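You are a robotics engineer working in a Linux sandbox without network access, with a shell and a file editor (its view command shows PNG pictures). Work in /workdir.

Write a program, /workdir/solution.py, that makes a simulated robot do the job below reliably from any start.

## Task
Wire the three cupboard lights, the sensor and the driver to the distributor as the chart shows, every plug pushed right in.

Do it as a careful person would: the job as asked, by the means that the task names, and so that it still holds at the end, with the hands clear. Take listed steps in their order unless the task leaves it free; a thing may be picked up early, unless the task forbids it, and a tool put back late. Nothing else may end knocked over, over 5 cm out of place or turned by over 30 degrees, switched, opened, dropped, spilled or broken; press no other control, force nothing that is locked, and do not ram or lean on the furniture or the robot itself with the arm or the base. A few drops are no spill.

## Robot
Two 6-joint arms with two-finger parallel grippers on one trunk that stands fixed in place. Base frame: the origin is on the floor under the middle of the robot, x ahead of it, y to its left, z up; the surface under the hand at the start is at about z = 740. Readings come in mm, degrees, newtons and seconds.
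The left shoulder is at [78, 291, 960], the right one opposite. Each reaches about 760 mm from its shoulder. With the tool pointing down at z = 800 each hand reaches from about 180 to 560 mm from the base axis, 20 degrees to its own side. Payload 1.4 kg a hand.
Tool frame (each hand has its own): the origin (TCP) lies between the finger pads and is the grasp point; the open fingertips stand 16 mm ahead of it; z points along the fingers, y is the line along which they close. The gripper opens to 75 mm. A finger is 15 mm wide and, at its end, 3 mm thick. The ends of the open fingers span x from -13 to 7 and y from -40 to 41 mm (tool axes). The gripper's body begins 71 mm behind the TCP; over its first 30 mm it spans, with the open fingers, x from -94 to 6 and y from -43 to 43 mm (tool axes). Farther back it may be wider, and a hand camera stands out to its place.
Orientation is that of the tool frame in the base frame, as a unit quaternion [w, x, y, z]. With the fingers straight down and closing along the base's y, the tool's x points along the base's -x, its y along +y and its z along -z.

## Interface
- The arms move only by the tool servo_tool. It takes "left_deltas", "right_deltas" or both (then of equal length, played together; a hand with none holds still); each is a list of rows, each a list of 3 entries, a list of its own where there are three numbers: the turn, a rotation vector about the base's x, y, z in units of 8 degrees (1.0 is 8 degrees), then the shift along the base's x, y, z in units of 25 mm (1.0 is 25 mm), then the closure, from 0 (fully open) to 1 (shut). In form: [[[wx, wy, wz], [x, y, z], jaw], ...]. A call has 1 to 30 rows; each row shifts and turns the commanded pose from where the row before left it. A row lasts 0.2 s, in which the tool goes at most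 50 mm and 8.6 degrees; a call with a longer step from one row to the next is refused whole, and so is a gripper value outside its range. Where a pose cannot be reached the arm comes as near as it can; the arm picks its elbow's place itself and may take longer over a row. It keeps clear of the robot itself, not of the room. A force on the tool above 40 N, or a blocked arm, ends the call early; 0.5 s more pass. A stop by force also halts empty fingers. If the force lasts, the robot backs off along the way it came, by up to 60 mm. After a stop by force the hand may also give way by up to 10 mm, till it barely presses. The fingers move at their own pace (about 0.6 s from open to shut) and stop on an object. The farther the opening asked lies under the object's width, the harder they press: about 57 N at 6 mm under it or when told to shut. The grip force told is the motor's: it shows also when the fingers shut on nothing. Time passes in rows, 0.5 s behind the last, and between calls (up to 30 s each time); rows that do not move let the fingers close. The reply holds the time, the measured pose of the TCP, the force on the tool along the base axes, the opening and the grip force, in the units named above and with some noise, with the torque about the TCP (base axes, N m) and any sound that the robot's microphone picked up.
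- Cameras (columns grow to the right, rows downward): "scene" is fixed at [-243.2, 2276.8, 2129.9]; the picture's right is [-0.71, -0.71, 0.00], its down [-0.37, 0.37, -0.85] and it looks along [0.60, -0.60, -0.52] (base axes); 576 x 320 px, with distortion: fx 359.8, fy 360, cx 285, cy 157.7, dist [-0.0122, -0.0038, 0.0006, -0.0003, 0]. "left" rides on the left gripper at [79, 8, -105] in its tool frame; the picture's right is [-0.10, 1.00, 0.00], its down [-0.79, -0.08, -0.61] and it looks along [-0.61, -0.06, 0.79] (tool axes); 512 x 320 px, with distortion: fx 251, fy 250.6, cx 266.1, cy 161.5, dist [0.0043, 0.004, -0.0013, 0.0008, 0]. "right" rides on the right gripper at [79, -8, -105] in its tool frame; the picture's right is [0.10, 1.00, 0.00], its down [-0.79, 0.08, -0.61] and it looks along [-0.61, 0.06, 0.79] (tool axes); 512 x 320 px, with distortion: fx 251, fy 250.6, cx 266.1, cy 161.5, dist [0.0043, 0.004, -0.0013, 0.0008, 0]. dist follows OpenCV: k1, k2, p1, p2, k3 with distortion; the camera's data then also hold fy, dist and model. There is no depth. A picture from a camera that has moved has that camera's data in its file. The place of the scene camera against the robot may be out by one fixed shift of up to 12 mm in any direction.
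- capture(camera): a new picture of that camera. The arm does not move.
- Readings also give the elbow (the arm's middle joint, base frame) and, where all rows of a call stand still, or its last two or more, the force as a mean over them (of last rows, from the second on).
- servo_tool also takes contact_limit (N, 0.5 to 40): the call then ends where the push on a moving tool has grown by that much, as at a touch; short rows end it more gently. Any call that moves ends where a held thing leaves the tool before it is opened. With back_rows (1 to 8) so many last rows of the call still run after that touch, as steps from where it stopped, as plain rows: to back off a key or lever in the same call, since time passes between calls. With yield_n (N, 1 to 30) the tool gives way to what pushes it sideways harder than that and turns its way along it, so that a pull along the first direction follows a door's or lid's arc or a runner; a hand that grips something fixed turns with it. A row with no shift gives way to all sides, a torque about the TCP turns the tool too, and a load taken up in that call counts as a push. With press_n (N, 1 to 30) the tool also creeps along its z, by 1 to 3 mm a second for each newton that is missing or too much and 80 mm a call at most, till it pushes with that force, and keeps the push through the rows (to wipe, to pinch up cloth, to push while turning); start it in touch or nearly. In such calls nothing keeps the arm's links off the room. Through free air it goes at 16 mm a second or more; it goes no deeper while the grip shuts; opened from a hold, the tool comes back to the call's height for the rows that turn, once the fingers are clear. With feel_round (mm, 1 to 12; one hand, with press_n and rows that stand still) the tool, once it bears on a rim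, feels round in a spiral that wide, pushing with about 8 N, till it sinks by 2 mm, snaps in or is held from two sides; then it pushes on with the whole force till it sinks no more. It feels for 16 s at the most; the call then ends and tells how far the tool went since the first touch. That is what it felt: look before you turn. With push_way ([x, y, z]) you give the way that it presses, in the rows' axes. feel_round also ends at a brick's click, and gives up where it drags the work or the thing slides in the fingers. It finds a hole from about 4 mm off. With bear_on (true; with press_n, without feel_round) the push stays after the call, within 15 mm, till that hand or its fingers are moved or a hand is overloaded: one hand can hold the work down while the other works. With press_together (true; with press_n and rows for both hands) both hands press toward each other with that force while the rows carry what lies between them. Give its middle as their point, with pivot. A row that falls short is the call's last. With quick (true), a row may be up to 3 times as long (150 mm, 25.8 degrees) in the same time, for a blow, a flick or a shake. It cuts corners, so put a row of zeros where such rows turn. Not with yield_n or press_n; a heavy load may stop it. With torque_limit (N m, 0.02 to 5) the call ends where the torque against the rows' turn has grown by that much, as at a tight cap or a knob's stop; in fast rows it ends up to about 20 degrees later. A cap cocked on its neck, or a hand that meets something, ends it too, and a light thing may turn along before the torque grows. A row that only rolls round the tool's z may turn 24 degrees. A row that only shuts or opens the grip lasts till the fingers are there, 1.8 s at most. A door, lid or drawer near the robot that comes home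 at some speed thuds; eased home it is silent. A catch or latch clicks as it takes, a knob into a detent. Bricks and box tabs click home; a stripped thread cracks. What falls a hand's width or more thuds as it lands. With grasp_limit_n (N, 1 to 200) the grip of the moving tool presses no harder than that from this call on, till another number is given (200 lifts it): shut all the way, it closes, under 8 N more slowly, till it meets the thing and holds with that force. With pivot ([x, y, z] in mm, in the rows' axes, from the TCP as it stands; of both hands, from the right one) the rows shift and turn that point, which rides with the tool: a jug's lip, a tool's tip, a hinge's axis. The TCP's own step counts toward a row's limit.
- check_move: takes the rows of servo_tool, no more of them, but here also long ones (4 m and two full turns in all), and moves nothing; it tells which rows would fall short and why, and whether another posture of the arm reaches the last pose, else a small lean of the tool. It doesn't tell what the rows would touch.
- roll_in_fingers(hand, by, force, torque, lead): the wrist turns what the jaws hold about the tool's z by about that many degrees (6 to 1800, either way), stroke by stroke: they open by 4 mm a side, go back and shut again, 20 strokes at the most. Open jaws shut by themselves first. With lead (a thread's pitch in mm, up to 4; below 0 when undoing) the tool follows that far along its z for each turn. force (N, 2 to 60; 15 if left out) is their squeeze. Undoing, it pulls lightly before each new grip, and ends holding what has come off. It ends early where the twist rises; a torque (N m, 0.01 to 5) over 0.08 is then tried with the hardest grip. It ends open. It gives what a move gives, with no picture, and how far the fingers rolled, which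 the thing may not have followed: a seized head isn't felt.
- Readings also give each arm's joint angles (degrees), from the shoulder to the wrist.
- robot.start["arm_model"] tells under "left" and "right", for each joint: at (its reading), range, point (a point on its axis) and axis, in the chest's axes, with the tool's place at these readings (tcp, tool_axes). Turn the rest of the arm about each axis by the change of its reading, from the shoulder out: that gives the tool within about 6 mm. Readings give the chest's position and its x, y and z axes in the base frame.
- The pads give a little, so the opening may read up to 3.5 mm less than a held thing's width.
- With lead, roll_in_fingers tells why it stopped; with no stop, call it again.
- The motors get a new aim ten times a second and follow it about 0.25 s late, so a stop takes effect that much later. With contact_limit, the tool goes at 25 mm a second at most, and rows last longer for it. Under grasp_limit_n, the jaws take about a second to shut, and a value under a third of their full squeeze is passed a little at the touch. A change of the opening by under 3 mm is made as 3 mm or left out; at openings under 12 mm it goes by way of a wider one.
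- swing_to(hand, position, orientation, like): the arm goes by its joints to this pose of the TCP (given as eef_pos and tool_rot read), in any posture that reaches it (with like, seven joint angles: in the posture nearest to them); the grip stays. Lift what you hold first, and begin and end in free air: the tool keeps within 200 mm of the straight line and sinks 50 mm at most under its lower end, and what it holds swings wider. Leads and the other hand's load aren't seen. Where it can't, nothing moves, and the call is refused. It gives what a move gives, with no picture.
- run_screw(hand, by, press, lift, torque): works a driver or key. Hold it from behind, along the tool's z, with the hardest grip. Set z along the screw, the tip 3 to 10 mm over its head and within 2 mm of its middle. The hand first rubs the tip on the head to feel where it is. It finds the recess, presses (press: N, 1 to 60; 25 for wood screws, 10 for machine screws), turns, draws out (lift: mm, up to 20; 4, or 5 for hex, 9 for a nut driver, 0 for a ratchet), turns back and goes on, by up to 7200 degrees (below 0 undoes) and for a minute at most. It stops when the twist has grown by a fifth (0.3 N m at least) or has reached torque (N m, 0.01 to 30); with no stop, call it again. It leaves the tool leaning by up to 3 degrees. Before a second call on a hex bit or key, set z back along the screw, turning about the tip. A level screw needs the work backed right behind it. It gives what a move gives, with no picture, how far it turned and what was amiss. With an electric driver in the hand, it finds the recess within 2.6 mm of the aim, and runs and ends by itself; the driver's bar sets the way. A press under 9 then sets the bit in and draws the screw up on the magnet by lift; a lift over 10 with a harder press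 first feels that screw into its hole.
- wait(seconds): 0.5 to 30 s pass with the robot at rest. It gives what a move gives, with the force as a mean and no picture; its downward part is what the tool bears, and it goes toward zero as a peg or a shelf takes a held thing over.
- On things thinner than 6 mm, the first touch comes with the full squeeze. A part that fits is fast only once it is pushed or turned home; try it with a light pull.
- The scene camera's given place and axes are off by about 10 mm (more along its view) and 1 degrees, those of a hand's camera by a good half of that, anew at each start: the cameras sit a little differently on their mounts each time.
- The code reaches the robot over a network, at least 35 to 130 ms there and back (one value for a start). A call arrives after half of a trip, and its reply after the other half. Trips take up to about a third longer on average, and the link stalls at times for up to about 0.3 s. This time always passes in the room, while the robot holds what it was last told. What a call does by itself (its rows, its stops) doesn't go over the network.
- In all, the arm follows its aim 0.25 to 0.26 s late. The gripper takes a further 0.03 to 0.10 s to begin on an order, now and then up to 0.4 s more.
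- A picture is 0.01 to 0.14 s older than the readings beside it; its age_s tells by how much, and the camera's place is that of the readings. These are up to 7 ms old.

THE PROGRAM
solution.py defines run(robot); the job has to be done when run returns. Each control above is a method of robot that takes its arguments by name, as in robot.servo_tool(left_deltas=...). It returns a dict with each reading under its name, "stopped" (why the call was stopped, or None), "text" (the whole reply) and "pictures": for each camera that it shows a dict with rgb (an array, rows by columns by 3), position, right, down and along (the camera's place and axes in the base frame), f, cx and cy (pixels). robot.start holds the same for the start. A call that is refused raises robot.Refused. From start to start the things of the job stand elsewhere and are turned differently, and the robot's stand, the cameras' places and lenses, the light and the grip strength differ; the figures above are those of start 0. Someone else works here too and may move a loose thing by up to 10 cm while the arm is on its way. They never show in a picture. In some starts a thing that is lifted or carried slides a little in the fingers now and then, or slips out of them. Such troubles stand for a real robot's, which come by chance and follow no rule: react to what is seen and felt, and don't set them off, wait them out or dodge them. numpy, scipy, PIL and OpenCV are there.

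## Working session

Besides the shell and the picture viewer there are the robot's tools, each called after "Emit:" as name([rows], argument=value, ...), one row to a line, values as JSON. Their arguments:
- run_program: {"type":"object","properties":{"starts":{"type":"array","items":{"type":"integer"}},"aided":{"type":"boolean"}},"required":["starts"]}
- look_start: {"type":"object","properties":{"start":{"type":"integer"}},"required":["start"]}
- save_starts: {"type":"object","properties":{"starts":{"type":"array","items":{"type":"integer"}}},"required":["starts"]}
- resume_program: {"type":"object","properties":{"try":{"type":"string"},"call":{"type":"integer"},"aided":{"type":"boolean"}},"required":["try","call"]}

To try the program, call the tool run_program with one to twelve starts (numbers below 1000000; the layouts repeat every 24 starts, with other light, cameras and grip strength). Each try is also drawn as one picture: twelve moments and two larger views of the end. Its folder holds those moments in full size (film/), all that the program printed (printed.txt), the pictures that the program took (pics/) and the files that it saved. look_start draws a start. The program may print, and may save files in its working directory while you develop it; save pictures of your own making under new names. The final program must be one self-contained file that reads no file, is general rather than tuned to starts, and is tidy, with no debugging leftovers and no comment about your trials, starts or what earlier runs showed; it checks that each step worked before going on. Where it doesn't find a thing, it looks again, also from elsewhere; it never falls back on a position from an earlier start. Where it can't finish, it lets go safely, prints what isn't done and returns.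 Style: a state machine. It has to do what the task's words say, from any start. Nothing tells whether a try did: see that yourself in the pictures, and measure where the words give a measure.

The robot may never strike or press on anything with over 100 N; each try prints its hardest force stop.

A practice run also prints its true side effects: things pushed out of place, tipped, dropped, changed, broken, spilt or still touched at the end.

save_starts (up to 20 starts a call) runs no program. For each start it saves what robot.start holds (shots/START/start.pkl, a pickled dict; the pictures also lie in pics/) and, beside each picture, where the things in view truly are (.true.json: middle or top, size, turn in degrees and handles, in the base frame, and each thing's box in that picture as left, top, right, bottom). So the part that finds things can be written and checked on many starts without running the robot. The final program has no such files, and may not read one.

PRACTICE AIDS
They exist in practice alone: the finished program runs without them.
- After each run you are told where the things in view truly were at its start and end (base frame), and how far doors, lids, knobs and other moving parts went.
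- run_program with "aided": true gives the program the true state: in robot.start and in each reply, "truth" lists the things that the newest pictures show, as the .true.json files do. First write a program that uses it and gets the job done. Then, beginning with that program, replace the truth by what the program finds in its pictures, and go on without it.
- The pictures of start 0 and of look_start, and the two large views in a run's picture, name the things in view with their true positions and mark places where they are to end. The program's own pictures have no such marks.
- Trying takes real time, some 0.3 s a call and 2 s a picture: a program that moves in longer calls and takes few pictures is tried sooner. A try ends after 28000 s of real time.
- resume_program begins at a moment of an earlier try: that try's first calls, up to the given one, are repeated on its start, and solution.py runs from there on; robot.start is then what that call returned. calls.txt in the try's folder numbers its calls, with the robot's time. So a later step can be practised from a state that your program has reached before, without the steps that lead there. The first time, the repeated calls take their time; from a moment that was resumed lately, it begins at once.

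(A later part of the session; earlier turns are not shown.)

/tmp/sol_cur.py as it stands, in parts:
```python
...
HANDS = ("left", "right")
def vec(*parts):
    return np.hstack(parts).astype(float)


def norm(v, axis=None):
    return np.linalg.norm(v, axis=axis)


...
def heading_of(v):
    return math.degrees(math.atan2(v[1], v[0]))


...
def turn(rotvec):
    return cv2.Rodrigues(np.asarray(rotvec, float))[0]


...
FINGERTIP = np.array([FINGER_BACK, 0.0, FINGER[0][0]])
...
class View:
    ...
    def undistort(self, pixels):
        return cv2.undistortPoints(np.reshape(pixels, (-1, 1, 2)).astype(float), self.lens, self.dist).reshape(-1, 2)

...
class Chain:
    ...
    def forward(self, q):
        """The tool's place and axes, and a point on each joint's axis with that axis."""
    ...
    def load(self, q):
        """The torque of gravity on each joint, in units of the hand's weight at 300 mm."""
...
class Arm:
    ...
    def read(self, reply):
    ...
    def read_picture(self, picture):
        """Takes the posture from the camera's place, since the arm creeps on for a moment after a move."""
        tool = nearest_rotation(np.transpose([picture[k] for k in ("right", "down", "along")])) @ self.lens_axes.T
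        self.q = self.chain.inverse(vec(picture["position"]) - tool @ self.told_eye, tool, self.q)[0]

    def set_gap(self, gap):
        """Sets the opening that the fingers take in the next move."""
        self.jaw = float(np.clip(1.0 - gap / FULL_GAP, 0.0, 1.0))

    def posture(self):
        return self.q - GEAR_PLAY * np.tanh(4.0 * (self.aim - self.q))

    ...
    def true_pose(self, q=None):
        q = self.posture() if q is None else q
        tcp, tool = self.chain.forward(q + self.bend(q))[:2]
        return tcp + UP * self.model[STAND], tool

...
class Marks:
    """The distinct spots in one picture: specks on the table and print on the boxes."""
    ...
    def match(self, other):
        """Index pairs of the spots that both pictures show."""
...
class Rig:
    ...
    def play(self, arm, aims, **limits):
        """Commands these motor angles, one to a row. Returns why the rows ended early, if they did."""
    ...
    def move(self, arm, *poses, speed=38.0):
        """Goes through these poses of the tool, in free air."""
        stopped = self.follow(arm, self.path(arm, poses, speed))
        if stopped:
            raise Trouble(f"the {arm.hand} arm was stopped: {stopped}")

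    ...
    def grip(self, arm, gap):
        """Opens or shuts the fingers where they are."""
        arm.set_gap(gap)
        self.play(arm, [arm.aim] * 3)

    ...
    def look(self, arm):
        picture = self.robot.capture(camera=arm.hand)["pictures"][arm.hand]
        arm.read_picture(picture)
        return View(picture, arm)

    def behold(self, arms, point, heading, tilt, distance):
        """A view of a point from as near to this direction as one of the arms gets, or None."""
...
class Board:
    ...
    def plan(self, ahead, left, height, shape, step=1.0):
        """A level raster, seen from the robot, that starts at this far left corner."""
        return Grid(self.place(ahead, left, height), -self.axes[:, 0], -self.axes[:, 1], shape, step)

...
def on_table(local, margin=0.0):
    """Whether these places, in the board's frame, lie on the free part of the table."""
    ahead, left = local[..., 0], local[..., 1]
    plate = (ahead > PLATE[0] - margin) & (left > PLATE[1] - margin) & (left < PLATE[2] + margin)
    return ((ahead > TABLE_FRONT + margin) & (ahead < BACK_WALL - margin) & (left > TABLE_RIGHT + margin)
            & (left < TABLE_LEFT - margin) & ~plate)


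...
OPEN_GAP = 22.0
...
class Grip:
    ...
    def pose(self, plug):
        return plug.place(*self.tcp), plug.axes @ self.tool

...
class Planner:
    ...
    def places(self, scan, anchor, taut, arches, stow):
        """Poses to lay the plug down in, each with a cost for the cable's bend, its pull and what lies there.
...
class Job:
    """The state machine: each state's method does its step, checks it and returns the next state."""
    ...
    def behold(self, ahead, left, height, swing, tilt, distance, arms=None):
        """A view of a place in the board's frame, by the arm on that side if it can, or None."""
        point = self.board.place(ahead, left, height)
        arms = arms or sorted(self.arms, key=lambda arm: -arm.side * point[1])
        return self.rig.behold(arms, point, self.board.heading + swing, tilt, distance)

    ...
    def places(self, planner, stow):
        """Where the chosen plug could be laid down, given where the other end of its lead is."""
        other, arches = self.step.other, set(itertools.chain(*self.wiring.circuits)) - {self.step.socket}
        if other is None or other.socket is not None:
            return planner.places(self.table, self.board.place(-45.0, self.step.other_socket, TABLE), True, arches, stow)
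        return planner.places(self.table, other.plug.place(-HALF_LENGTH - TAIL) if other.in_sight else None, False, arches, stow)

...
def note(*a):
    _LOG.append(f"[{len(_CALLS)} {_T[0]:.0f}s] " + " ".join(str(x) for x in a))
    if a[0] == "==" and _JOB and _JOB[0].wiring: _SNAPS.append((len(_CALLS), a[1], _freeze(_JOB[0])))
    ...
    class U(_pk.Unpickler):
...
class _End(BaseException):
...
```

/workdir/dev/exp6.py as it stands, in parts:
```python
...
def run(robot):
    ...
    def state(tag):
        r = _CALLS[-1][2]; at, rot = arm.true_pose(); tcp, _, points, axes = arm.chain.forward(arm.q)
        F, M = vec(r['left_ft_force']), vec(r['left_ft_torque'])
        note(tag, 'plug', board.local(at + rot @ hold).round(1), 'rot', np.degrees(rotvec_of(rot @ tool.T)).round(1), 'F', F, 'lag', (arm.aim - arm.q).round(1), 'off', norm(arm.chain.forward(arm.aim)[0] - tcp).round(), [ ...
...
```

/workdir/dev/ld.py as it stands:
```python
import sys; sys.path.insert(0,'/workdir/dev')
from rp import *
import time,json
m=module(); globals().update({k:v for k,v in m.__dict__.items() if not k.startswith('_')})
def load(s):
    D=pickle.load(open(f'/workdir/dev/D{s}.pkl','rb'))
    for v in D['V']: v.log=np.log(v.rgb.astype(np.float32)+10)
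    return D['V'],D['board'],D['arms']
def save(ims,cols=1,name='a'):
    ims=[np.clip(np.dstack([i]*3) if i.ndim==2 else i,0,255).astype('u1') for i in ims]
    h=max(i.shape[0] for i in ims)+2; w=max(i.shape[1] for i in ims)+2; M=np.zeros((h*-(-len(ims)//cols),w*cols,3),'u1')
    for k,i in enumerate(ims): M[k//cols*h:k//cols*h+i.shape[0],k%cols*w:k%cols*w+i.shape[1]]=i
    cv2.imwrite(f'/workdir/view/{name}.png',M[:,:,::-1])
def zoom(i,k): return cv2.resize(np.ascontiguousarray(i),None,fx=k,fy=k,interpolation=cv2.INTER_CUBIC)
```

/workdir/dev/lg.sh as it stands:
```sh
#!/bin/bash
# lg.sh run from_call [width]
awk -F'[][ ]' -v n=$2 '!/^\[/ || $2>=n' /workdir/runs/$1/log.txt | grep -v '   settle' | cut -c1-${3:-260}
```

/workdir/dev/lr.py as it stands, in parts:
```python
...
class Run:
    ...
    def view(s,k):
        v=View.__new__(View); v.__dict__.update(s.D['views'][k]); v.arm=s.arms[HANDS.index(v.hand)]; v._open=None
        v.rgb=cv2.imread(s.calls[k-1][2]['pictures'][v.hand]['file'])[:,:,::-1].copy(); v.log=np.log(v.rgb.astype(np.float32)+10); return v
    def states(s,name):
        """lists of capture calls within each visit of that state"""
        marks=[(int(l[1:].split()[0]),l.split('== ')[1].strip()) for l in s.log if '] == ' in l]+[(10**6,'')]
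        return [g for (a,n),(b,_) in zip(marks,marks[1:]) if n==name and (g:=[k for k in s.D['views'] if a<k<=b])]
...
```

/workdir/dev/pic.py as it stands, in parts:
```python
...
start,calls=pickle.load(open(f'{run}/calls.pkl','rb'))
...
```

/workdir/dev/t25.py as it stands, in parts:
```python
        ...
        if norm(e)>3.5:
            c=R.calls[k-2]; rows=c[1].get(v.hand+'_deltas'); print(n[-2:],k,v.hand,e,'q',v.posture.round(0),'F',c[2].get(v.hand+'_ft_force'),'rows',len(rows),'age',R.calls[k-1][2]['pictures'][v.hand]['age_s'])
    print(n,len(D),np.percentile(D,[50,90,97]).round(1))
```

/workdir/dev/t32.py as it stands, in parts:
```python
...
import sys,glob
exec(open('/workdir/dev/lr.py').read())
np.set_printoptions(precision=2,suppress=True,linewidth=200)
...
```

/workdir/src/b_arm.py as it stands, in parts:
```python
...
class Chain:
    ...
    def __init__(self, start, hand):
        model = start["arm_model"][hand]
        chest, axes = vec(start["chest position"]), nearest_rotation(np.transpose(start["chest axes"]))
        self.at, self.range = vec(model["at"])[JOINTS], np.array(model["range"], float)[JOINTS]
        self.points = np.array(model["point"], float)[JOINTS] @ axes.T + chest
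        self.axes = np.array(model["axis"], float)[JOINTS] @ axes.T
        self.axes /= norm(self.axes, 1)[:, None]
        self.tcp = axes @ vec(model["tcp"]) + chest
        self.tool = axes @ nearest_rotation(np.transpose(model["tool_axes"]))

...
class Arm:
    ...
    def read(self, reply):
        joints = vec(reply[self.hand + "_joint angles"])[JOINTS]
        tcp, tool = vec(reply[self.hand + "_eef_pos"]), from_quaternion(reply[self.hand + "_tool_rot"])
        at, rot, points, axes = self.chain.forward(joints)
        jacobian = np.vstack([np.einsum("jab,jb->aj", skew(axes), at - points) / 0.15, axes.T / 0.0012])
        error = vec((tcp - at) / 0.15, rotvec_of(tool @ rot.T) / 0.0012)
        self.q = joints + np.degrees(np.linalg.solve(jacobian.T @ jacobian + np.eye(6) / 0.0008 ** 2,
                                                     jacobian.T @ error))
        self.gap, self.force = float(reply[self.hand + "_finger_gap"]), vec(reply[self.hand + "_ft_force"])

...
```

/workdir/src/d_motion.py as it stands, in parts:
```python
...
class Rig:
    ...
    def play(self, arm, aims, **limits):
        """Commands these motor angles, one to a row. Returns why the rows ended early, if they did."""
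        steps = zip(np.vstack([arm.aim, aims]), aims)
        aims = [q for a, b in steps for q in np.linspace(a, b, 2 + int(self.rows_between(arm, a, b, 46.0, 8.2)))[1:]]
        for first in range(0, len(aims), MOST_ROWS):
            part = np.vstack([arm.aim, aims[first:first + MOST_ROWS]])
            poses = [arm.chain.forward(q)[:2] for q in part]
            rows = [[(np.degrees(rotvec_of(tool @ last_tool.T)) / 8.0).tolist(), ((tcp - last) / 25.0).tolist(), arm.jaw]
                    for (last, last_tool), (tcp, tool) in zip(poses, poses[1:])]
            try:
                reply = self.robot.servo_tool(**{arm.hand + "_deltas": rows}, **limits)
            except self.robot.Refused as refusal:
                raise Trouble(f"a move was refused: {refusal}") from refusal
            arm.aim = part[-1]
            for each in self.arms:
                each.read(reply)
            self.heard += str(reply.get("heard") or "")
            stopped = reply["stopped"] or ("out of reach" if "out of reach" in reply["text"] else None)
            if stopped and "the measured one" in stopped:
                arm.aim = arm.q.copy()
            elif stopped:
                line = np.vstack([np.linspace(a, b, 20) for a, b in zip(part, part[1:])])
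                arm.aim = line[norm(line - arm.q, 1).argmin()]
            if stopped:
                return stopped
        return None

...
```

```bash
cd /workdir; cat > dev/t36.py <<'EOF'
exec(open('/workdir/dev/lr.py').read())
np.set_printoptions(precision=1,suppress=True,linewidth=200)
import glob
allv=[]
for d in sorted(glob.glob('/workdir/runs/025_*')):
    R=Run(d.split('/')[-1])
    for k,v in R.D['views'].items():
        if R.calls[k-2][0]!='servo_tool' or isinstance(R.calls[k-2][2],str): continue
        a=R.arms[HANDS.index(v['hand'])]; a.read(R.calls[k-2][2]); q0=a.q.copy(); p=R.calls[k-1][2]['pictures'][v['hand']]; a.read_picture(p)
        mv=norm(a.chain.forward(a.q)[0]-a.chain.forward(q0)[0]); allv.append(mv)
        if mv>1.5 or (R.name[9:],k) in (('103',109),('103',136),('105',453),('110',776),('113',619),('98',51)): print(R.name,k,round(mv,1),a.q-q0,a.q.round(),p.get('age_s'))
print(len(allv),np.percentile(allv,[50,90,97,99]))
EOF
python3 dev/t36.py | tail -70
```

```text
025_start100 354 2.0 [ 0.3  0.4 -0.3  0.3  0.1  0.2] [-19.  25. 111.  44.  94.  84.] 0.027
025_start101 67 1.5 [ 0.1 -0.2  0.2  0.  -0.2  0.1] [-13.  16. 120.  38. 110.  62.] 0.032
025_start101 96 1.5 [ 0.   0.7 -1.5  0.7  0.1 -0. ] [ 43.  68.  34.  77.  90. -47.] 0.04
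025_start101 235 1.5 [ 0.  -0.3  0.3 -0.  -0.2  0. ] [-13.  13. 129.  40.  94.  66.] 0.028
025_start101 279 2.1 [ 0.4 -0.2  0.4 -0.1  0.2  0.5] [  24.    2.  141.   33.   96. -115.] 0.048
025_start101 406 1.7 [ 0.1 -0.2  0.3 -0.1 -0.2  0.1] [ -1.  26. 110.  46.  94.  84.] 0.022
025_start103 22 1.7 [ 0.  -0.3  0.4 -0.   0.1 -0.1] [44. 23. 90. 67. 90. 14.] 0.043
025_start103 42 1.8 [-0.   0.3 -0.4 -0.  -0.1 -0.1] [  7.  15. 121.  42. 110.  84.] 0.032
025_start103 109 3.3 [-0.1 -0.6  1.7 -0.6  0.1 -0.1] [ 48.  73.  27.  76.  89. -32.] 0.044
025_start103 136 1.1 [-0.  -0.6  1.3 -0.6  0.1 -0. ] [ 47.  72.  28.  75.  89. -36.] 0.033
025_start103 161 2.0 [-0.  -1.2  2.  -0.9  0.1 -0. ] [ 48.  71.  25.  77.  89. -36.] 0.048
025_start103 277 1.5 [-0.  -0.2  0.7 -0.3  0.1 -0.1] [ 54.  61.  47.  56.  80. -42.] 0.04
025_start103 424 2.4 [-0.5 -0.1  0.2 -0.2  0.  -0.5] [  26.    8.  134.   38.   87. -117.] 0.052
025_start103 555 1.6 [ 0.1  0.2 -0.3  0.  -0.   0.1] [-15.  33.  98.  44.  93.  90.] 0.031
025_start103 794 1.9 [ 0.  -0.1 -0.2  0.  -0.   0.1] [36. 72. 28. 77. 90. 35.] 0.026
025_start105 453 0.4 [-0.1 -0.1  0.1 -0.  -0.1 -0.1] [  7.  22. 120.  29.  91.   1.] 0.031
025_start107 36 1.5 [ 0.1  0.3 -0.2 -0.2 -0.   0.1] [-21.  -7. 142.  35. 107.  68.] 0.032
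025_start107 38 1.9 [ 0.2  0.3 -0.2 -0.2 -0.1  0.2] [-44.  -6. 142.  40. 108.  81.] 0.039
025_start107 77 1.5 [ 0.1  0.1 -0.2 -0.1 -0.   0. ] [-5. 30. 95. 53. 88. 42.] 0.017
025_start107 117 2.8 [ 0.  -0.4  1.2 -0.7 -0.1  0.1] [27. 72. 35. 33. 92.  1.] 0.043
025_start107 133 2.0 [ 0.1  0.2 -0.2 -0.2 -0.1  0. ] [-12.  10. 129.  39.  91.  88.] 0.018
025_start107 190 2.8 [ 0.   0.3 -0.1  0.3  0.1 -0.1] [18. 69. 28. 73. 95. 33.] 0.04
025_start107 192 2.1 [ 0.1  0.1  0.3 -0.  -0.  -0. ] [-2. 35. 85. 57. 89. 34.] 0.024
025_start107 212 4.0 [-0.  -2.   4.7 -2.2 -0.   0. ] [ 21.  79.  20.  50.  67. -33.] 0.05
025_start107 241 2.1 [ 0.2  0.2 -0.2 -0.2 -0.1  0.1] [-21.   8. 131.  39.  91.  78.] 0.017
025_start107 277 2.1 [ 0.1  0.4 -1.1  0.6  0.  -0. ] [17. 69. 24. 74. 95. 33.] 0.018
025_start107 279 4.1 [-0.   0.2  0.3  0.  -0.  -0.1] [30. 55. 51. 66. 99. 65.] 0.015
025_start107 287 1.8 [-0.1 -0.2  0.6 -0.3 -0.   0. ] [ 20.  56.  56.  50.  75. -39.] 0.036
025_start107 292 2.0 [ 0.   0.7 -1.3  0.4  0.  -0. ] [11. 61. 41. 76. 88. 72.] 0.035
025_start107 298 1.6 [ 0.2  0.2 -0.1 -0.1 -0.2  0.1] [-46.  10. 124.  45.  89.  16.] 0.038
025_start107 354 1.6 [ 0.1  0.1 -0.2 -0.1 -0.   0. ] [-2. 36. 86. 57. 89. 34.] 0.034
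025_start107 356 2.6 [ 0.   0.4 -0.6  0.8  0.  -0. ] [17. 68. 28. 73. 95. 33.] 0.034
025_start107 371 1.6 [-0.   0.3 -0.7  0.2  0.  -0.1] [11. 61. 41. 77. 88. 72.] 0.027
025_start107 416 2.1 [-0.  -0.1  0.7 -0.5 -0.1  0.1] [27. 69. 39. 31. 90. -2.] 0.041
025_start107 421 1.7 [ 0.1  0.4 -0.7  0.2  0.   0. ] [23. 54. 53. 71. 88. 72.] 0.046
025_start107 487 1.8 [ 0.   0.3 -0.6  0.   0.1 -0.1] [ 24.  55.  55.  53. 109.  55.] 0.021
025_start107 521 3.1 [ 0.  -0.6  1.6 -0.7 -0.   0. ] [ 19.  70.  27.  58.  85. -14.] 0.049
025_start107 595 1.6 [ 0.   0.2 -0.2 -0.1 -0.  -0.1] [  6.   7. 127.  45.  88.  66.] 0.039
025_start107 597 1.5 [ 0.1  0.2 -0.3 -0.1 -0.   0. ] [ -8.  23. 105.  50.  88.  51.] 0.027
025_start107 599 4.8 [ 0.   0.5 -1.6  0.3 -0.  -0. ] [11. 63. 36. 79. 88. 71.] 0.03
025_start109 292 1.6 [-0.2 -0.2  0.4 -0.2  0.  -0.2] [-17.  11. 121.  51.  92. -19.] 0.103
025_start109 644 1.7 [-0.  -0.2  0.5 -0.2  0.  -0. ] [37. 57. 56. 64. 99. 35.] 0.117
025_start109 646 2.9 [-0.1 -0.9  2.4 -1.6 -0.   0.1] [34. 72. 20. 88. 96. 58.] 0.128
025_start110 676 1.6 [ 0.1  0.  -0.1 -0.3  0.   0. ] [ 19.  18. 118.  45.  88.   9.] 0.034
025_start110 772 2.4 [ 0.   0.2 -0.2  0.7  0.  -0. ] [33. 66. 33. 77. 88. 42.] 0.046
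025_start110 774 2.0 [-0.  -0.1 -0.1 -0.1  0.1 -0.1] [28. 70. 27. 76. 81. 62.] 0.034
025_start110 776 0.6 [ 0.  -0.1  0.  -0.1 -0.  -0. ] [37. 58. 47. 72. 93. 22.] 0.03
025_start110 808 3.0 [ 0.  -0.1 -0.2 -0.4  0.  -0. ] [37. 59. 44. 74. 93. 22.] 0.025
025_start111 124 4.4 [-0.1 -1.   2.5 -1.  -0.1 -0.1] [ 56.  69.  30.  67.  84. -30.] 0.092
025_start111 674 4.3 [ 0.   0.5 -0.1  0.2  0.  -0.1] [34. 74. 19. 81. 92. 36.] 0.093
025_start111 706 3.5 [ 0.   0.   0.1  0.7  0.1 -0. ] [34. 69. 28. 80. 93. 36.] 0.118
025_start112 36 1.8 [-0.1  0.3 -0.5  0.1 -0.  -0.1] [ 49.  40.  82.  42.  78. -35.] 0.033
025_start112 61 1.9 [ 0.2 -0.3  0.4 -0.1 -0.   0.2] [ 39.  25. 109.  32.  75. -43.] 0.05
025_start112 247 1.6 [ 0.2 -0.1  0.2  0.  -0.   0.2] [ 60.  39.  88.  51.  87. -61.] 0.044
025_start112 705 2.2 [-0.1  0.5 -0.9  0.3 -0.  -0.1] [ 58.  56.  54.  71.  86. -84.] 0.044
025_start112 968 2.5 [ 0.   0.8 -1.9  0.7 -0.  -0. ] [29. 73. 22. 87. 89. 30.] 0.04
025_start113 33 1.9 [ 0.2 -0.2  0.4 -0.1  0.2  0.1] [ 52.  41.  80.  41.  80. -37.] 0.038
025_start113 39 1.9 [-0.3 -0.  -0.  -0.2 -0.  -0.4] [  8.  14. 121.  44. 111.  82.] 0.039
025_start113 64 1.7 [ 0.3  0.2 -0.2  0.2  0.   0.6] [-16.  14. 123.  33. 108.  67.] 0.044
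025_start113 72 1.5 [ 0.1  0.2  0.1 -0.3 -0.   0.1] [ 27.  -2. 137.  -7. 121.  26.] 0.041
025_start113 130 1.5 [-0.1 -0.1  0.1 -0.1  0.1 -0.1] [ 60.  50.  69.  58.  88. -38.] 0.026
025_start113 245 1.8 [ 0.3  0.2 -0.1 -0.1 -0.1  0.3] [ -7.   7. 137.  36.  93.  86.] 0.032
025_start113 327 1.8 [-0.1  0.1 -0.2 -0.   0.1 -0.1] [ 51.  67.  39.  63.  64. -62.] 0.03
025_start113 619 1.5 [ 0.2  0.1 -0.  -0.  -0.1  0.3] [-24.  15. 127.  37.  92.  75.] 0.048
025_start98 38 1.8 [-0.3  0.  -0.1 -0.1 -0.1 -0.3] [-12.  15. 119.  40. 109.  66.] 0.02
025_start98 51 1.4 [ 0.   0.1 -0.3 -0.  -0.   0. ] [ 56.  70.  29.  67. 116.  54.] 0.028
025_start98 59 1.6 [ 0.2  0.1  0.  -0.2 -0.1  0.1] [  5.  16. 118.  48. 112.  87.] 0.045
025_start98 277 1.6 [-0.   0.3 -0.4  0.1  0.2 -0.1] [ 52.  66.  39.  70.  80. -48.] 0.034
025_start99 301 1.6 [-0.2 -0.3  0.2  0.2 -0.  -0.3] [  32.    3.  143.   33.   95. -108.] 0.105
2408 [0.4 1.  1.5 2. ]
```

```bash
cd /workdir; python3 - <<'EOF'
exec(open('/workdir/dev/lr.py').read())
np.set_printoptions(precision=1,suppress=True,linewidth=200)
for n,ks in (('103',(109,136,161)),('110',(776,808)),('98',(51,120))):
    R=Run('025_start'+n)
    for k in ks:
        h=R.D['views'][k]['hand']; a=R.arms[HANDS.index(h)]
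        for j in (k-2,k):
            c=R.calls[j][2]
            if 't' not in c: continue
            print(n,j+1,c['t'],len(R.calls[j][1][h+'_deltas']) if h+'_deltas' in R.calls[j][1] else None,c[h+'_joint angles'],c[h+'_ft_force'],c[h+'_ft_torque'],c['chest position'],c['chest axes'][0],c['stopped'])
        rows=R.calls[k-2][1][h+'_deltas']; print('   last rows',[np.round(np.array(r[1])*25,1).tolist() for r in rows[-4:]], 'prev t',[R.calls[j][2].get('t') for j in (k-4,k-3)], R.D['views'][k]['posture'].round(1))
print(R.calls[49][2]['text'])
EOF
```

```text
103 108 158.0 3 [48.2, 73.5, 0.0, 24.8, 76.5, 89.1, -32.1] [-0.2, 0.4, -2.6] [0.02, 0.05, 0.0] [-0.1, 0.1, 960.0] [1.0, 0.0, 0.0] None
103 110 163.2 19 [-33.0, -4.2, 0.0, 100.5, 78.4, 92.0, -3.2] [-2.5, -2.2, -2.4] [0.08, -0.02, 0.05] [-0.1, 0.1, 960.0] [1.0, 0.0, 0.0] None
   last rows [[4.4, -2.6, 6.0], [-1.0, 1.5, -5.5], [-0.5, 0.7, -2.5]] prev t [152.6, 156.8] [ 47.9  72.9  26.6  75.9  89.1 -32.2]
103 135 214.2 3 [47.5, 72.7, 0.0, 26.7, 75.5, 88.6, -35.7] [0.3, 1.1, 0.2] [0.0, 0.03, 0.0] [-0.1, 0.1, 960.0] [1.0, 0.0, 0.0] None
103 137 215.5 3 [47.5, 72.6, 0.0, 26.9, 75.3, 88.6, -35.7] [0.1, -1.3, -1.5] [0.04, 0.03, 0.0] [-0.1, 0.1, 960.0] [1.0, 0.0, 0.0] None
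   last rows [[3.3, -0.2, -3.0], [-1.7, 1.0, -5.4], [-0.8, 0.5, -2.4]] prev t [None, 212.9] [ 47.4  72.   28.   74.8  88.7 -35.8]
103 160 266.2 3 [47.9, 71.9, 0.0, 22.6, 77.5, 89.1, -36.4] [-0.6, 0.3, -0.8] [-0.06, -0.05, 0.05] [-0.1, 0.1, 960.0] [1.0, 0.0, 0.0] None
103 162 287.1 4 [49.4, 58.0, 0.0, 53.1, 50.4, 94.4, -41.2] [6.3, -8.4, 0.5] [0.06, 0.04, 0.05] [-0.1, 0.1, 960.0] [1.0, 0.0, 0.0] None
   last rows [[3.4, 0.7, 5.7], [-0.2, 2.7, -1.6], [-0.3, 1.3, -0.8]] prev t [260.4, 265.0] [ 47.8  70.6  24.6  76.6  89.1 -36.4]
110 775 1287.8 9 [37.2, 58.2, 0.0, 46.5, 71.9, 93.2, 22.2] [7.5, -5.4, 0.3] [-0.01, 0.08, 0.06] [-0.0, 0.0, 960.0] [1.0, 0.0, 0.0] None
110 777 1290.2 8 [41.7, 34.2, 0.0, 96.8, 18.4, 110.7, 40.0] [3.8, -3.4, 0.7] [0.0, 0.1, -0.07] [-0.0, 0.0, 960.0] [1.0, 0.0, 0.0] None
   last rows [[-5.6, 0.0, 0.7], [-5.6, 0.1, 0.7], [-3.1, 0.1, 0.4], [-1.4, 0.0, 0.2]] prev t [1285.2, None] [37.1 58.2 46.5 71.8 93.1 22.2]
110 807 1352.9 10 [36.9, 59.2, 0.0, 44.1, 74.4, 92.8, 22.2] [7.6, -5.6, 2.0] [-0.02, 0.06, 0.02] [-0.0, 0.0, 960.0] [1.0, 0.0, 0.0] None
110 809 1355.4 8 [42.0, 34.1, 0.0, 95.6, 17.9, 111.2, 39.7] [4.6, -3.6, -0.4] [0.04, 0.06, -0.03] [-0.0, 0.0, 960.0] [1.0, 0.0, 0.0] None
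   last rows [[-4.5, -0.1, 1.0], [-4.6, -0.1, 1.0], [-2.5, 0.0, 0.6], [-1.1, 0.0, 0.3]] prev t [1350.2, None] [36.8 59.1 43.9 74.  92.8 22.2]
98 50 69.5 5 [56.1, 69.4, 0.0, 29.5, 66.9, 116.0, 53.8] [-0.5, 2.4, -0.5] [0.01, 0.03, -0.07] [-0.1, -0.0, 960.0] [1.0, 0.0, 0.0] None
98 52 73.5 15 [47.4, 41.1, 0.0, 80.1, 46.5, 78.6, -33.6] [3.5, -4.0, 0.7] [0.03, -0.03, 0.05] [-0.1, -0.0, 960.0] [1.0, 0.0, 0.0] None
   last rows [[0.1, -30.5, 0.7], [0.1, -30.5, 0.8], [0.2, -17.0, 0.6], [-0.3, -7.1, 0.1]] prev t [67.7, None] [ 56.   69.5  29.2  66.9 115.9  53.8]
98 119 160.3 9 [23.9, 54.4, 0.0, 57.4, 67.1, 91.5, 9.3] [-6.3, -1.6, -0.6] [0.1, -0.03, -0.03] [-0.1, -0.0, 960.0] [1.0, 0.0, 0.0] None
98 121 162.9 8 [25.8, 23.7, 0.0, 119.4, -1.1, 98.1, 8.0] [3.2, -0.3, -0.5] [-0.01, 0.11, 0.02] [-0.1, -0.0, 960.0] [1.0, 0.0, 0.0] None
   last rows [[9.6, 33.2, -2.6], [9.7, 32.8, -2.5], [5.3, 18.2, -1.3], [2.2, 8.3, -0.7]] prev t [155.8, None] [23.8 54.3 57.5 67.  91.5  9.3]
t: 69.5
left_eef_pos: [401.7, -135.3, 835.6]
left_tool_rot: [0.252, -0.009, 0.967, 0.03]
left_ft_force: [-0.5, 2.4, -0.5]
left_ft_torque: [0.01, 0.03, -0.07]
left_finger_gap: 0.0
left_grasp_force: 44.0
left_joint angles: [56.1, 69.4, 0.0, 29.5, 66.9, 116.0, 53.8]
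left_elbow: [208.9, 78.0, 1053.0]
right_eef_pos: [225.0, -424.6, 1001.0]
right_tool_rot: [-0.024, 0.246, 0.969, -0.001]
right_ft_force: [-1.9, 1.8, -2.3]
right_ft_torque: [-0.04, -0.04, -0.03]
right_finger_gap: 0.0
right_grasp_force: 43.8
right_joint angles: [-34.9, -2.4, 0.0, 102.7, 82.2, 91.1, -6.3]
right_elbow: [67.0, -305.0, 1224.1]
left joints allow a turn about the tool's z of: [10.0, -60.0]
chest position: [-0.1, -0.0, 960.0]
chest axes: [[1.0, 0.0, 0.0], [0.0, 1.0, 0.0], [0.0, 0.0, 1.0]]
```

```bash
cd /workdir; cat dev/build.py; dev/lg.sh 025_start103 100 160 | grep -v 'scan \|margin' | head -50
```

```text
import glob,sys,re
# build.py final | [LIMIT=s] [AS=STATE] build.py dev [experiment.py|-] [run:n[:STATE] ...]
def source(extra=None,final=False,resume=None):
    parts=[open(f).read().rstrip('\n')+'\n' for f in sorted(glob.glob('/workdir/src/*.py'))]
    s='\n\n'.join(parts)
    if final: return ''.join(l for l in s.splitlines(True) if not l.rstrip().endswith('#DBG'))
    if extra and extra!='-':
        for e in extra.split(','): s+='\n\n'+open(e).read()
    return s+f'\n\n_RESUME = {resume!r}\n'+open('/workdir/dev/hooks.py').read()
if __name__=='__main__':
    a=sys.argv+[None]*5
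    s=source(a[2],a[1]=='final',[('/workdir/runs/'+x.split(':')[0],int(x.split(':')[1]),(x.split(':')+[None])[2]) for x in a[3:] if x])
    import os
    if a[1]!='final' and os.environ.get('LIMIT'): s=s.replace('_LIMIT = 1800','_LIMIT = '+os.environ['LIMIT'])
    if os.environ.get('AS'): s=s.replace('_RESUME_AS = None','_RESUME_AS = %r'%os.environ['AS'])
    compile(s,'solution.py','exec'); open('/workdir/solution.py','w').write(s); print(len(s.splitlines()),'lines')
[100 140s] down [ 1.23 -0.21  0.96] [-0.5  0.9  1.4]
[102 143s] shut [-0.36 -0.5   0.39] [1.03 0.4  0.62] 26.2 [-2.5 -0.1  3.3]
[103 145s] drawn 26.2 [ 3.3  2.5 -2.7]
[105 148s] == CHOOSE
[105 148s] plan black [-43. -90.] -80 to 80.0 left cost 2.5 z [ 0.17  0.   -0.98]   along -3 roll 0.0 goal ([-86.0, 110.0], 0)
[105 148s] == INSPECT
[109 158s] inspect [(array([10.95,  7.06,  0.  ]), 128.5, 1.3, 0.9)]
[109 158s] plan black [ -35. -100.] 48 to 80.0 right cost 2.8 z [ 0.5   0.   -0.87]   along -3 roll 0.0 goal ([-86.0, 110.0], -2)
[109 158s] == PICK
[114 171s] down [ 1.69 -0.66  8.02] [-3.9 -2.8  5.7]
[114 171s] TROUBLE PICK something lies under the fingers
[114 171s] == RECOVER
[116 175s] == SCAN
[133 195s] == CHOOSE
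[133 195s] plan black [-39. -86.] -84 to 80.0 left cost 5.6 z [ 0.17  0.   -0.98]   along -7 roll 0.0 goal ([-86.0, 110.0], -4)
[133 195s] == INSPECT
[136 214s] inspect []
[136 214s] TROUBLE INSPECT the black plug is not where it was
[136 214s] == RECOVER
[138 217s] TROUBLE RECOVER the left arm was stopped: out of reach
[138 217s] == RECOVER
[140 219s] == SCAN
[157 241s] == CHOOSE
[157 241s] plan black [-41. -89.] -85 to 80.0 left cost 5.6 z [ 0.17  0.   -0.98]   along -7 roll 0.0 goal ([-86.0, 110.0], -5)
[157 241s] == INSPECT
[161 266s] inspect [(array([25.1 , 15.13,  0.  ]), -4.5, 1.66, 0.96)]
[161 266s] plan black [ -24. -112.] -89 to 80.0 left cost 6.5 z [ 0.17  0.24 -0.96]   along -7 roll 0.0 goal ([-86.0, 110.0], 6)
[161 266s] == PICK
[169 296s] down [1.45 3.72 8.45] [-2.5  3.2  1.7]
[173 301s] shut [-5.32 -4.14  1.06] [0.92 0.52 0.03] 0.0 [ 0.1 -0.3  1. ]
[173 301s] TROUBLE PICK the fingers did not close on the plug alone
[173 301s] == RECOVER
[175 305s] == SCAN
[192 326s] == CHOOSE
[192 326s] plan black [-53. -92.] -93 to 80.0 left cost 5.7 z [ 0.17  0.   -0.98]   along 2 roll 0.0 goal ([-86.0, 110.0], 2)
[192 326s] == INSPECT
[196 352s] inspect [(array([-0.17,  2.5 ,  0.  ]), 0.5, 1.65, 0.8)]
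[196 352s] plan black [-51. -92.] -93 to 80.0 left cost 5.8 z [ 0.17  0.   -0.98]   along 2 roll 0.0 goal ([-86.0, 110.0], 2)
[196 352s] == PICK
[201 375s] down [1.19 1.68 2.46] [-1.  -0.1  2. ]
[203 378s] shut [ 0.34 -1.52 -0.58] [-0.29 -0.03 -0.64] 12.2 [-0.2 -0.4  0.5]
[204 380s] == LAY
[208 396s] == SCAN
[225 417s] == CHOOSE
[225 417s] == SCAN
[242 438s] == CHOOSE
[242 438s] plan black [-91.  81.] -8 to 80.0 left cost 2.1 z [ 0.17  0.   -0.98]   along -3 roll 0.0 goal ([-86.0, 110.0], -8)
[242 438s] == INSPECT
[245 444s] inspect [(array([ 0.01, -0.32,  0.  ]), -0.5, 1.63, 0.9)]
[245 444s] plan black [-91.  81.] -9 to 80.0 left cost 2.1 z [ 0.17  0.   -0.98]   along -3 roll 0.0 goal ([-86.0, 110.0], -9)
```

```bash
cd /workdir; cat > dev/exp_ring.py <<'EOF'
def _inspect(self):
    rig, end, arm = self.rig, self.end, self.plan.grip.arm
    arm.set_gap(OPEN_GAP)
    def series(tag):
        for k in range(3):
            v = rig.look(arm); note("ring", tag, v.call, arm.q)
        for k in range(2):
            rig.play(arm, [arm.aim] * 2); note("   still", arm.q, arm.aim - arm.q, arm.force); v = rig.look(arm); note("ring", tag, v.call, arm.q)
    v = rig.behold([arm], end.plug.centre, heading_of(self.plan.grip.pose(end.plug)[1][:, 1]) - 90.0, 3.0, 205.0)
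    note("ring first", v.call, arm.q); series("a")
    at, rot = arm.true_pose()
    for d in ([-25, 25, 0], [0, 0, 0], [-60, 60, 20], [0, 0, 0]):
        rig.move(arm, (at + vec(d), rot)); series(d)
    raise _End()
Job.inspect = _inspect
EOF
python3 dev/build.py dev dev/exp_ring.py 025_start103:157:INSPECT
```

```text
2226 lines
```

Emit:
resume_program(try="025_start103", call=157)

```text
start 103: the program ran to its end; ended at 268 s after 43 calls; force stops 0; side effects: none; picture: runs/026_start103/film.png
truly, at the start (base frame, mm): white lead middle [261.0, 41.0, 742.0]; white plug middle [261.0, 277.0, 746.0], turned -84.0 degrees; white plug middle [263.0, -195.0, 746.0], turned 80.0 degrees; white lead middle [302.0, 104.0, 742.0]; white plug middle [322.0, 340.0, 746.0], turned -104.0 degrees; white plug middle [283.0, -131.0, 746.0], turned 66.0 degrees; white lead middle [431.0, 89.0, 742.0]; white plug middle [468.0, 322.0, 746.0], turned -138.0 degrees; white plug middle [393.0, -144.0, 746.0], turned 53.0 degrees; black lead middle [470.0, 94.0, 743.0]; black plug middle [469.0, 248.0, 746.0], turned -179.0 degrees; black plug middle [473.0, -60.0, 746.0], turned 159.0 degrees; red lead middle [420.0, -190.0, 747.0]; red plug middle [330.0, -206.0, 746.0], turned 47.0 degrees; blue rag middle [38.0, -629.0, 843.0], its own corners [[143.0, -509.0, 843.0], [-75.0, -523.0, 844.0], [-62.0, -742.0, 843.0], [155.0, -729.0, 844.0]], 100% lying open; wiring chart middle [713.0, 293.0, 872.0], turned -88.0 degrees
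truly, at the end (base frame, mm): white lead middle [261.0, 41.0, 742.0]; white plug middle [263.0, -195.0, 746.0], turned 80.0 degrees; white lead middle [302.0, 104.0, 742.0]; white plug middle [322.0, 340.0, 746.0], turned -104.0 degrees; white plug middle [283.0, -131.0, 746.0], turned 66.0 degrees; white lead middle [431.0, 89.0, 742.0]; white plug middle [468.0, 322.0, 746.0], turned -138.0 degrees; white plug middle [393.0, -144.0, 746.0], turned 53.0 degrees; black lead middle [452.0, 90.0, 743.0]; black plug middle [445.0, -63.0, 746.0], turned 88.0 degrees; red lead middle [420.0, -190.0, 747.0]; red plug middle [330.0, -206.0, 746.0], turned 47.0 degrees; manifold leaflet middle [709.0, -160.0, 873.0], turned 90.0 degrees; blue rag middle [38.0, -629.0, 843.0], its own corners [[143.0, -509.0, 843.0], [-75.0, -523.0, 844.0], [-62.0, -742.0, 843.0], [155.0, -729.0, 844.0]], 100% lying open; wiring chart middle [713.0, 293.0, 872.0], turned -88.0 degrees
dev time limit
```

```bash
cd /workdir; grep -v settle runs/026_start103/log.txt | cut -c1-170; python3 - <<'EOF'
exec(open('/workdir/dev/lr.py').read())
np.set_printoptions(precision=2,suppress=True,linewidth=200)
from scipy.optimize import least_squares
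R=Run('026_start103'); R0=Run('025_start103')
sv=[Marks(R0.view(k)) for k in R0.states('SURVEY')[0]]
for k in [k for k in R.D['views'] if k>157]:
    v=R.view(k); M=Marks(v); P=[];U=[]
    for o in sv:
        for a,b in M.match(o):
            if M.on_table[a]: P.append(o.places[b]); U.append(v.undistort(M.pixels[a])[0])
    if len(P)<8: print(k,'few'); continue
    P=np.array(P);U=np.array(U); tip=v.tcp+v.tool@FINGERTIP
    def res(x):
        sp=turn(np.radians(x[3:])); eye=tip+x[:3]+sp@(v.eye-tip); l=(P-eye)@(sp@v.axes); return np.r_[(250*(l[:,:2]/l[:,2:]-U)).ravel(),x[:3]/10,x[3:]/3]
    r=least_squares(res,np.zeros(6),loss='soft_l1',f_scale=.7); print(k,len(P),v.posture.round(1),'d',r.x[:3],'rot',r.x[3:],np.median(np.abs(r.fun)).round(2))
EOF
```

```text
[157 241s] == INSPECT
[161 250s] ring first 161 [ 47.94  72.47  23.67  74.81  89.09 -36.26]
[162 250s] ring a 162 [ 47.91  71.88  24.26  74.18  89.11 -36.3 ]
[163 250s] ring a 163 [ 47.94  72.18  24.07  74.5   89.12 -36.28]
[164 250s] ring a 164 [ 47.93  72.02  24.68  74.36  89.09 -36.25]
[165 252s]    still [ 47.99  72.96  22.87  75.29  89.02 -36.21] [ 0.18  0.09  1.03  0.33  0.33 -0.32] [-5.5  6.3  0.4]
[166 252s] ring a 166 [ 47.94  72.01  24.82  74.31  89.09 -36.26]
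[167 253s]    still [ 47.99  72.97  22.87  75.28  89.02 -36.21] [ 0.18  0.08  1.03  0.34  0.33 -0.32] [-5.3  5.8 -1.3]
[168 253s] ring a 168 [ 47.94  72.02  24.82  74.31  89.09 -36.26]
[170 254s] ring [-25, 25, 0] 170 [ 47.81  56.73  55.82  61.39  89.12 -36.32]
[171 254s] ring [-25, 25, 0] 171 [ 47.82  57.24  55.66  61.6   89.13 -36.33]
[172 254s] ring [-25, 25, 0] 172 [ 47.93  57.7   55.39  61.82  89.14 -36.27]
[173 255s]    still [ 47.88  56.53  55.1   61.17  89.   -36.3 ] [ 0.12 -0.67  0.89 -0.08  0.09  0.34] [ 5.5 -6.5 -0.1]
[174 255s] ring [-25, 25, 0] 174 [ 47.8   56.36  55.51  60.96  89.11 -36.32]
[175 256s]    still [ 47.89  56.49  55.58  61.07  89.03 -36.3 ] [ 0.12 -0.63  0.41  0.02  0.06  0.35] [ 5.7 -5.9 -0.2]
[176 256s] ring [-25, 25, 0] 176 [ 47.83  56.29  56.09  60.86  89.12 -36.3 ]
[178 258s] ring [0, 0, 0] 178 [ 47.79  70.76  25.49  72.72  89.   -36.33]
[179 258s] ring [0, 0, 0] 179 [ 47.79  70.49  26.    72.67  89.01 -36.33]
[180 258s] ring [0, 0, 0] 180 [ 47.79  70.62  25.44  73.    89.01 -36.32]
[181 259s]    still [ 47.82  71.49  24.47  74.07  88.9  -36.3 ] [ 0.07  0.97 -0.3   0.47 -0.23  0.39] [-4.7  5.6  0.2]
[182 259s] ring [0, 0, 0] 182 [ 47.78  70.8   25.93  73.34  89.   -36.31]
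[183 260s]    still [ 47.83  71.53  24.01  74.09  88.88 -36.29] [ 0.07  0.93  0.17  0.45 -0.21  0.38] [-4.7  4.9  0.1]
[184 260s] ring [0, 0, 0] 184 [ 47.77  70.8   25.48  73.36  89.01 -36.35]
[186 262s] ring [-60, 60, 20] 186 [ 48.1   41.73  78.05  52.26  89.09 -35.92]
[187 262s] ring [-60, 60, 20] 187 [ 48.09  42.08  77.94  52.29  89.09 -35.93]
[188 262s] ring [-60, 60, 20] 188 [ 48.07  41.96  77.94  52.37  89.07 -35.95]
[189 263s]    still [ 48.18  42.06  77.49  51.87  88.99 -35.9 ] [ 0.15 -1.04  0.86 -0.31  0.11  0.3 ] [ 4.5 -5.2  0.1]
[190 263s] ring [-60, 60, 20] 190 [ 48.11  41.86  77.87  51.71  89.08 -35.92]
[191 264s]    still [ 48.18  42.01  78.    51.8   89.01 -35.9 ] [ 0.15 -0.99  0.35 -0.24  0.09  0.3 ] [ 3.7 -3.9 -0.6]
[192 264s] ring [-60, 60, 20] 192 [ 48.1   41.9   78.32  51.63  89.08 -35.94]
[194 266s] ring [0, 0, 0] 194 [ 47.6   66.2   33.61  68.85  88.99 -36.35]
[195 266s] ring [0, 0, 0] 195 [ 47.64  66.52  33.8   68.79  88.98 -36.35]
[196 266s] ring [0, 0, 0] 196 [ 47.63  66.97  33.6   69.31  89.01 -36.33]
[197 267s]    still [ 47.7   67.43  32.48  69.95  88.91 -36.29] [-0.23 -0.24  0.21 -0.4  -0.19 -0.35] [-6.7  6.8 -0.2]
[198 267s] ring [0, 0, 0] 198 [ 47.64  67.01  33.36  69.54  89.01 -36.32]
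[199 268s]    still [ 47.69  67.46  32.45  69.95  88.91 -36.3 ] [-0.22 -0.27  0.25 -0.4  -0.19 -0.35] [-6.4  6.1 -0.5]
[200 268s] ring [0, 0, 0] 200 [ 47.64  67.04  33.3   69.56  89.01 -36.33]
[200 268s] TIME LIMIT
[200 268s] cpu 1.358382359
161 92 [ 47.8  72.4  23.7  74.8  89.1 -36.2] d [-16.81  17.56 -15.4 ] rot [3.11 1.4  0.21] 0.3
162 86 [ 47.8  71.8  24.3  74.2  89.1 -36.3] d [-16.12  16.13 -10.57] rot [ 2.99 -0.01  0.25] 0.4
163 82 [ 47.8  72.1  24.1  74.5  89.1 -36.2] d [-14.62  15.28 -10.89] rot [2.   0.23 0.43] 0.31
164 75 [ 47.8  71.9  24.7  74.4  89.1 -36.2] d [-13.42  13.87  -9.21] rot [ 1.77 -0.15  0.25] 0.25
166 60 [ 47.8  71.9  24.8  74.3  89.1 -36.2] d [-7.14  7.15  1.53] rot [-0.07 -2.08  0.26] 0.27
168 74 [ 47.8  72.   24.8  74.3  89.1 -36.2] d [-6.75  7.35  0.34] rot [-0.33 -1.52  0.24] 0.25
170 71 [ 47.7  56.8  55.8  61.4  89.1 -36.4] d [ 20.98 -24.66  27.7 ] rot [-3.78 -5.55  0.15] 0.32
171 63 [ 47.7  57.3  55.7  61.6  89.1 -36.4] d [ 24.55 -25.9   26.45] rot [-4.22 -4.28  0.15] 0.44
172 45 [ 47.9  57.8  55.4  61.8  89.1 -36.3] d [ 24.35 -25.48  29.92] rot [-4.55 -5.81  0.16] 0.31
174 91 [ 47.7  56.4  55.5  61.   89.1 -36.4] d [ 15.99 -18.35  22.28] rot [-3.92 -4.44  0.19] 0.32
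176 102 [ 47.7  56.4  56.1  60.9  89.1 -36.3] d [-1.4  -0.47  0.64] rot [-0.07 -0.73  0.17] 0.32
178 110 [ 47.7  70.7  25.5  72.7  89.  -36.4] d [-18.48  18.15 -19.26] rot [3.68 2.36 0.14] 0.35
179 106 [ 47.7  70.4  26.   72.7  89.1 -36.4] d [-20.26  19.49 -21.47] rot [4.41 2.55 0.18] 0.3
180 141 [ 47.7  70.5  25.4  73.   89.  -36.4] d [-21.96  21.34 -22.28] rot [4.72 2.41 0.3 ] 0.45
182 107 [ 47.7  70.7  25.9  73.3  89.  -36.3] d [-12.16  11.28  -7.48] rot [1.44 0.27 0.22] 0.35
184 79 [ 47.7  70.7  25.5  73.4  89.1 -36.4] d [-7.69  6.98  0.45] rot [-0.34 -1.11  0.35] 0.32
186 few
187 few
188 few
190 98 [ 48.   41.9  77.9  51.7  89.1 -36. ] d [  9.28 -10.41  10.72] rot [-2.05 -3.14  0.23] 0.46
192 75 [ 48.   42.   78.3  51.6  89.1 -36. ] d [-1.41  0.24 -1.76] rot [-0.23 -0.81  0.4 ] 0.36
194 104 [ 47.7  66.1  33.6  68.8  89.  -36.3] d [-14.39  13.47 -14.99] rot [3.15 1.64 0.15] 0.28
195 84 [ 47.7  66.5  33.8  68.8  89.  -36.3] d [-13.55  13.18 -12.28] rot [2.74 1.2  0.28] 0.36
196 94 [ 47.7  66.9  33.6  69.3  89.  -36.3] d [-12.1   11.59 -12.01] rot [2.34 1.27 0.24] 0.4
198 78 [ 47.8  67.   33.4  69.5  89.1 -36.3] d [-2.38  2.32  2.88] rot [ 0.07 -1.19  0.29] 0.28
200 78 [ 47.7  67.   33.3  69.6  89.1 -36.3] d [-2.45  2.55  1.75] rot [-0.41 -0.98  0.39] 0.31
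```

```bash
cd /workdir; ls runs/026_start103/pics | head -70 | tr '\n' ' '; python3 - <<'EOF'
exec(open('/workdir/dev/lr.py').read())
R=Run('026_start103')
for k in [k for k in R.D['views'] if k>157][:14]:
    p=R.calls[k-1][2]['pictures']['left']; j=json.load(open(p['file'][:-4]+'.json')); print(k,p['file'][-14:],p['position'],j.get('position'),p['age_s'])
print(j)
EOF
G=0.8 python3 dev/pic.py 026_start103 1 4 161 164 166 168 170 172 174 176 178 180 182 184
```

```text
187_right.json 187_right.png 192_left.json 192_left.png 193_left.json 193_left.png 194_left.json 194_left.png 195_left.json 195_left.png 197_left.json 197_left.png 199_left.json 199_left.png 201_left.json 201_left.png 202_left.json 202_left.png 203_left.json 203_left.png 205_left.json 205_left.png 207_left.json 207_left.png 209_left.json 209_left.png 210_left.json 210_left.png 211_left.json 211_left.png 213_left.json 213_left.png 215_left.json 215_left.png 217_left.json 217_left.png 218_left.json 218_left.png 219_left.json 219_left.png 221_left.json 221_left.png 224_left.json 224_left.png 226_left.json 226_left.png 227_left.json 227_left.png 228_left.json 228_left.png 230_left.json 230_left.png 232_left.json 232_left.png 161 s/192_left.png [419.8  17.9 922.9] [419.8, 17.9, 922.9] 0.047
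162 s/193_left.png [420.6  17.5 924.8] [420.6, 17.5, 924.8] 0.027
163 s/194_left.png [420.   17.8 923.5] [420.0, 17.8, 923.5] 0.041
164 s/195_left.png [419.4  18.4 922.6] [419.4, 18.4, 922.6] 0.031
166 s/197_left.png [419.3  18.5 922.2] [419.3, 18.5, 922.2] 0.043
168 s/199_left.png [419.3  18.5 922.1] [419.3, 18.5, 922.1] 0.022
170 s/201_left.png [394.1  48.  920.2] [394.1, 48.0, 920.2] 0.044
171 s/202_left.png [393.8  48.2 917.5] [393.8, 48.2, 917.5] 0.034
172 s/203_left.png [393.2  47.6 915.5] [393.2, 47.6, 915.5] 0.024
174 s/205_left.png [395.7  46.3 923.1] [395.7, 46.3, 923.1] 0.036
176 s/207_left.png [394.5  47.3 921.7] [394.5, 47.3, 921.7] 0.048
178 s/209_left.png [422.5  16.7 927.4] [422.5, 16.7, 927.4] 0.037
179 s/210_left.png [422.   17.3 927.8] [422.0, 17.3, 927.8] 0.017
180 s/211_left.png [422.1  17.1 929. ] [422.1, 17.1, 929.0] 0.04
{'position': [422.1, 17.1, 929.0], 'right': [0.9934, 0.0111, 0.1145], 'down': [-0.0755, -0.6877, 0.7221], 'along': [0.0868, -0.7259, -0.6823], 'f': 251.0, 'cx': 266.1, 'cy': 161.5, 'fy': 250.6, 'dist': [0.0043, 0.004, -0.0013, 0.0008, 0], 'model': 'radial', 'age_s': 0.04}
```

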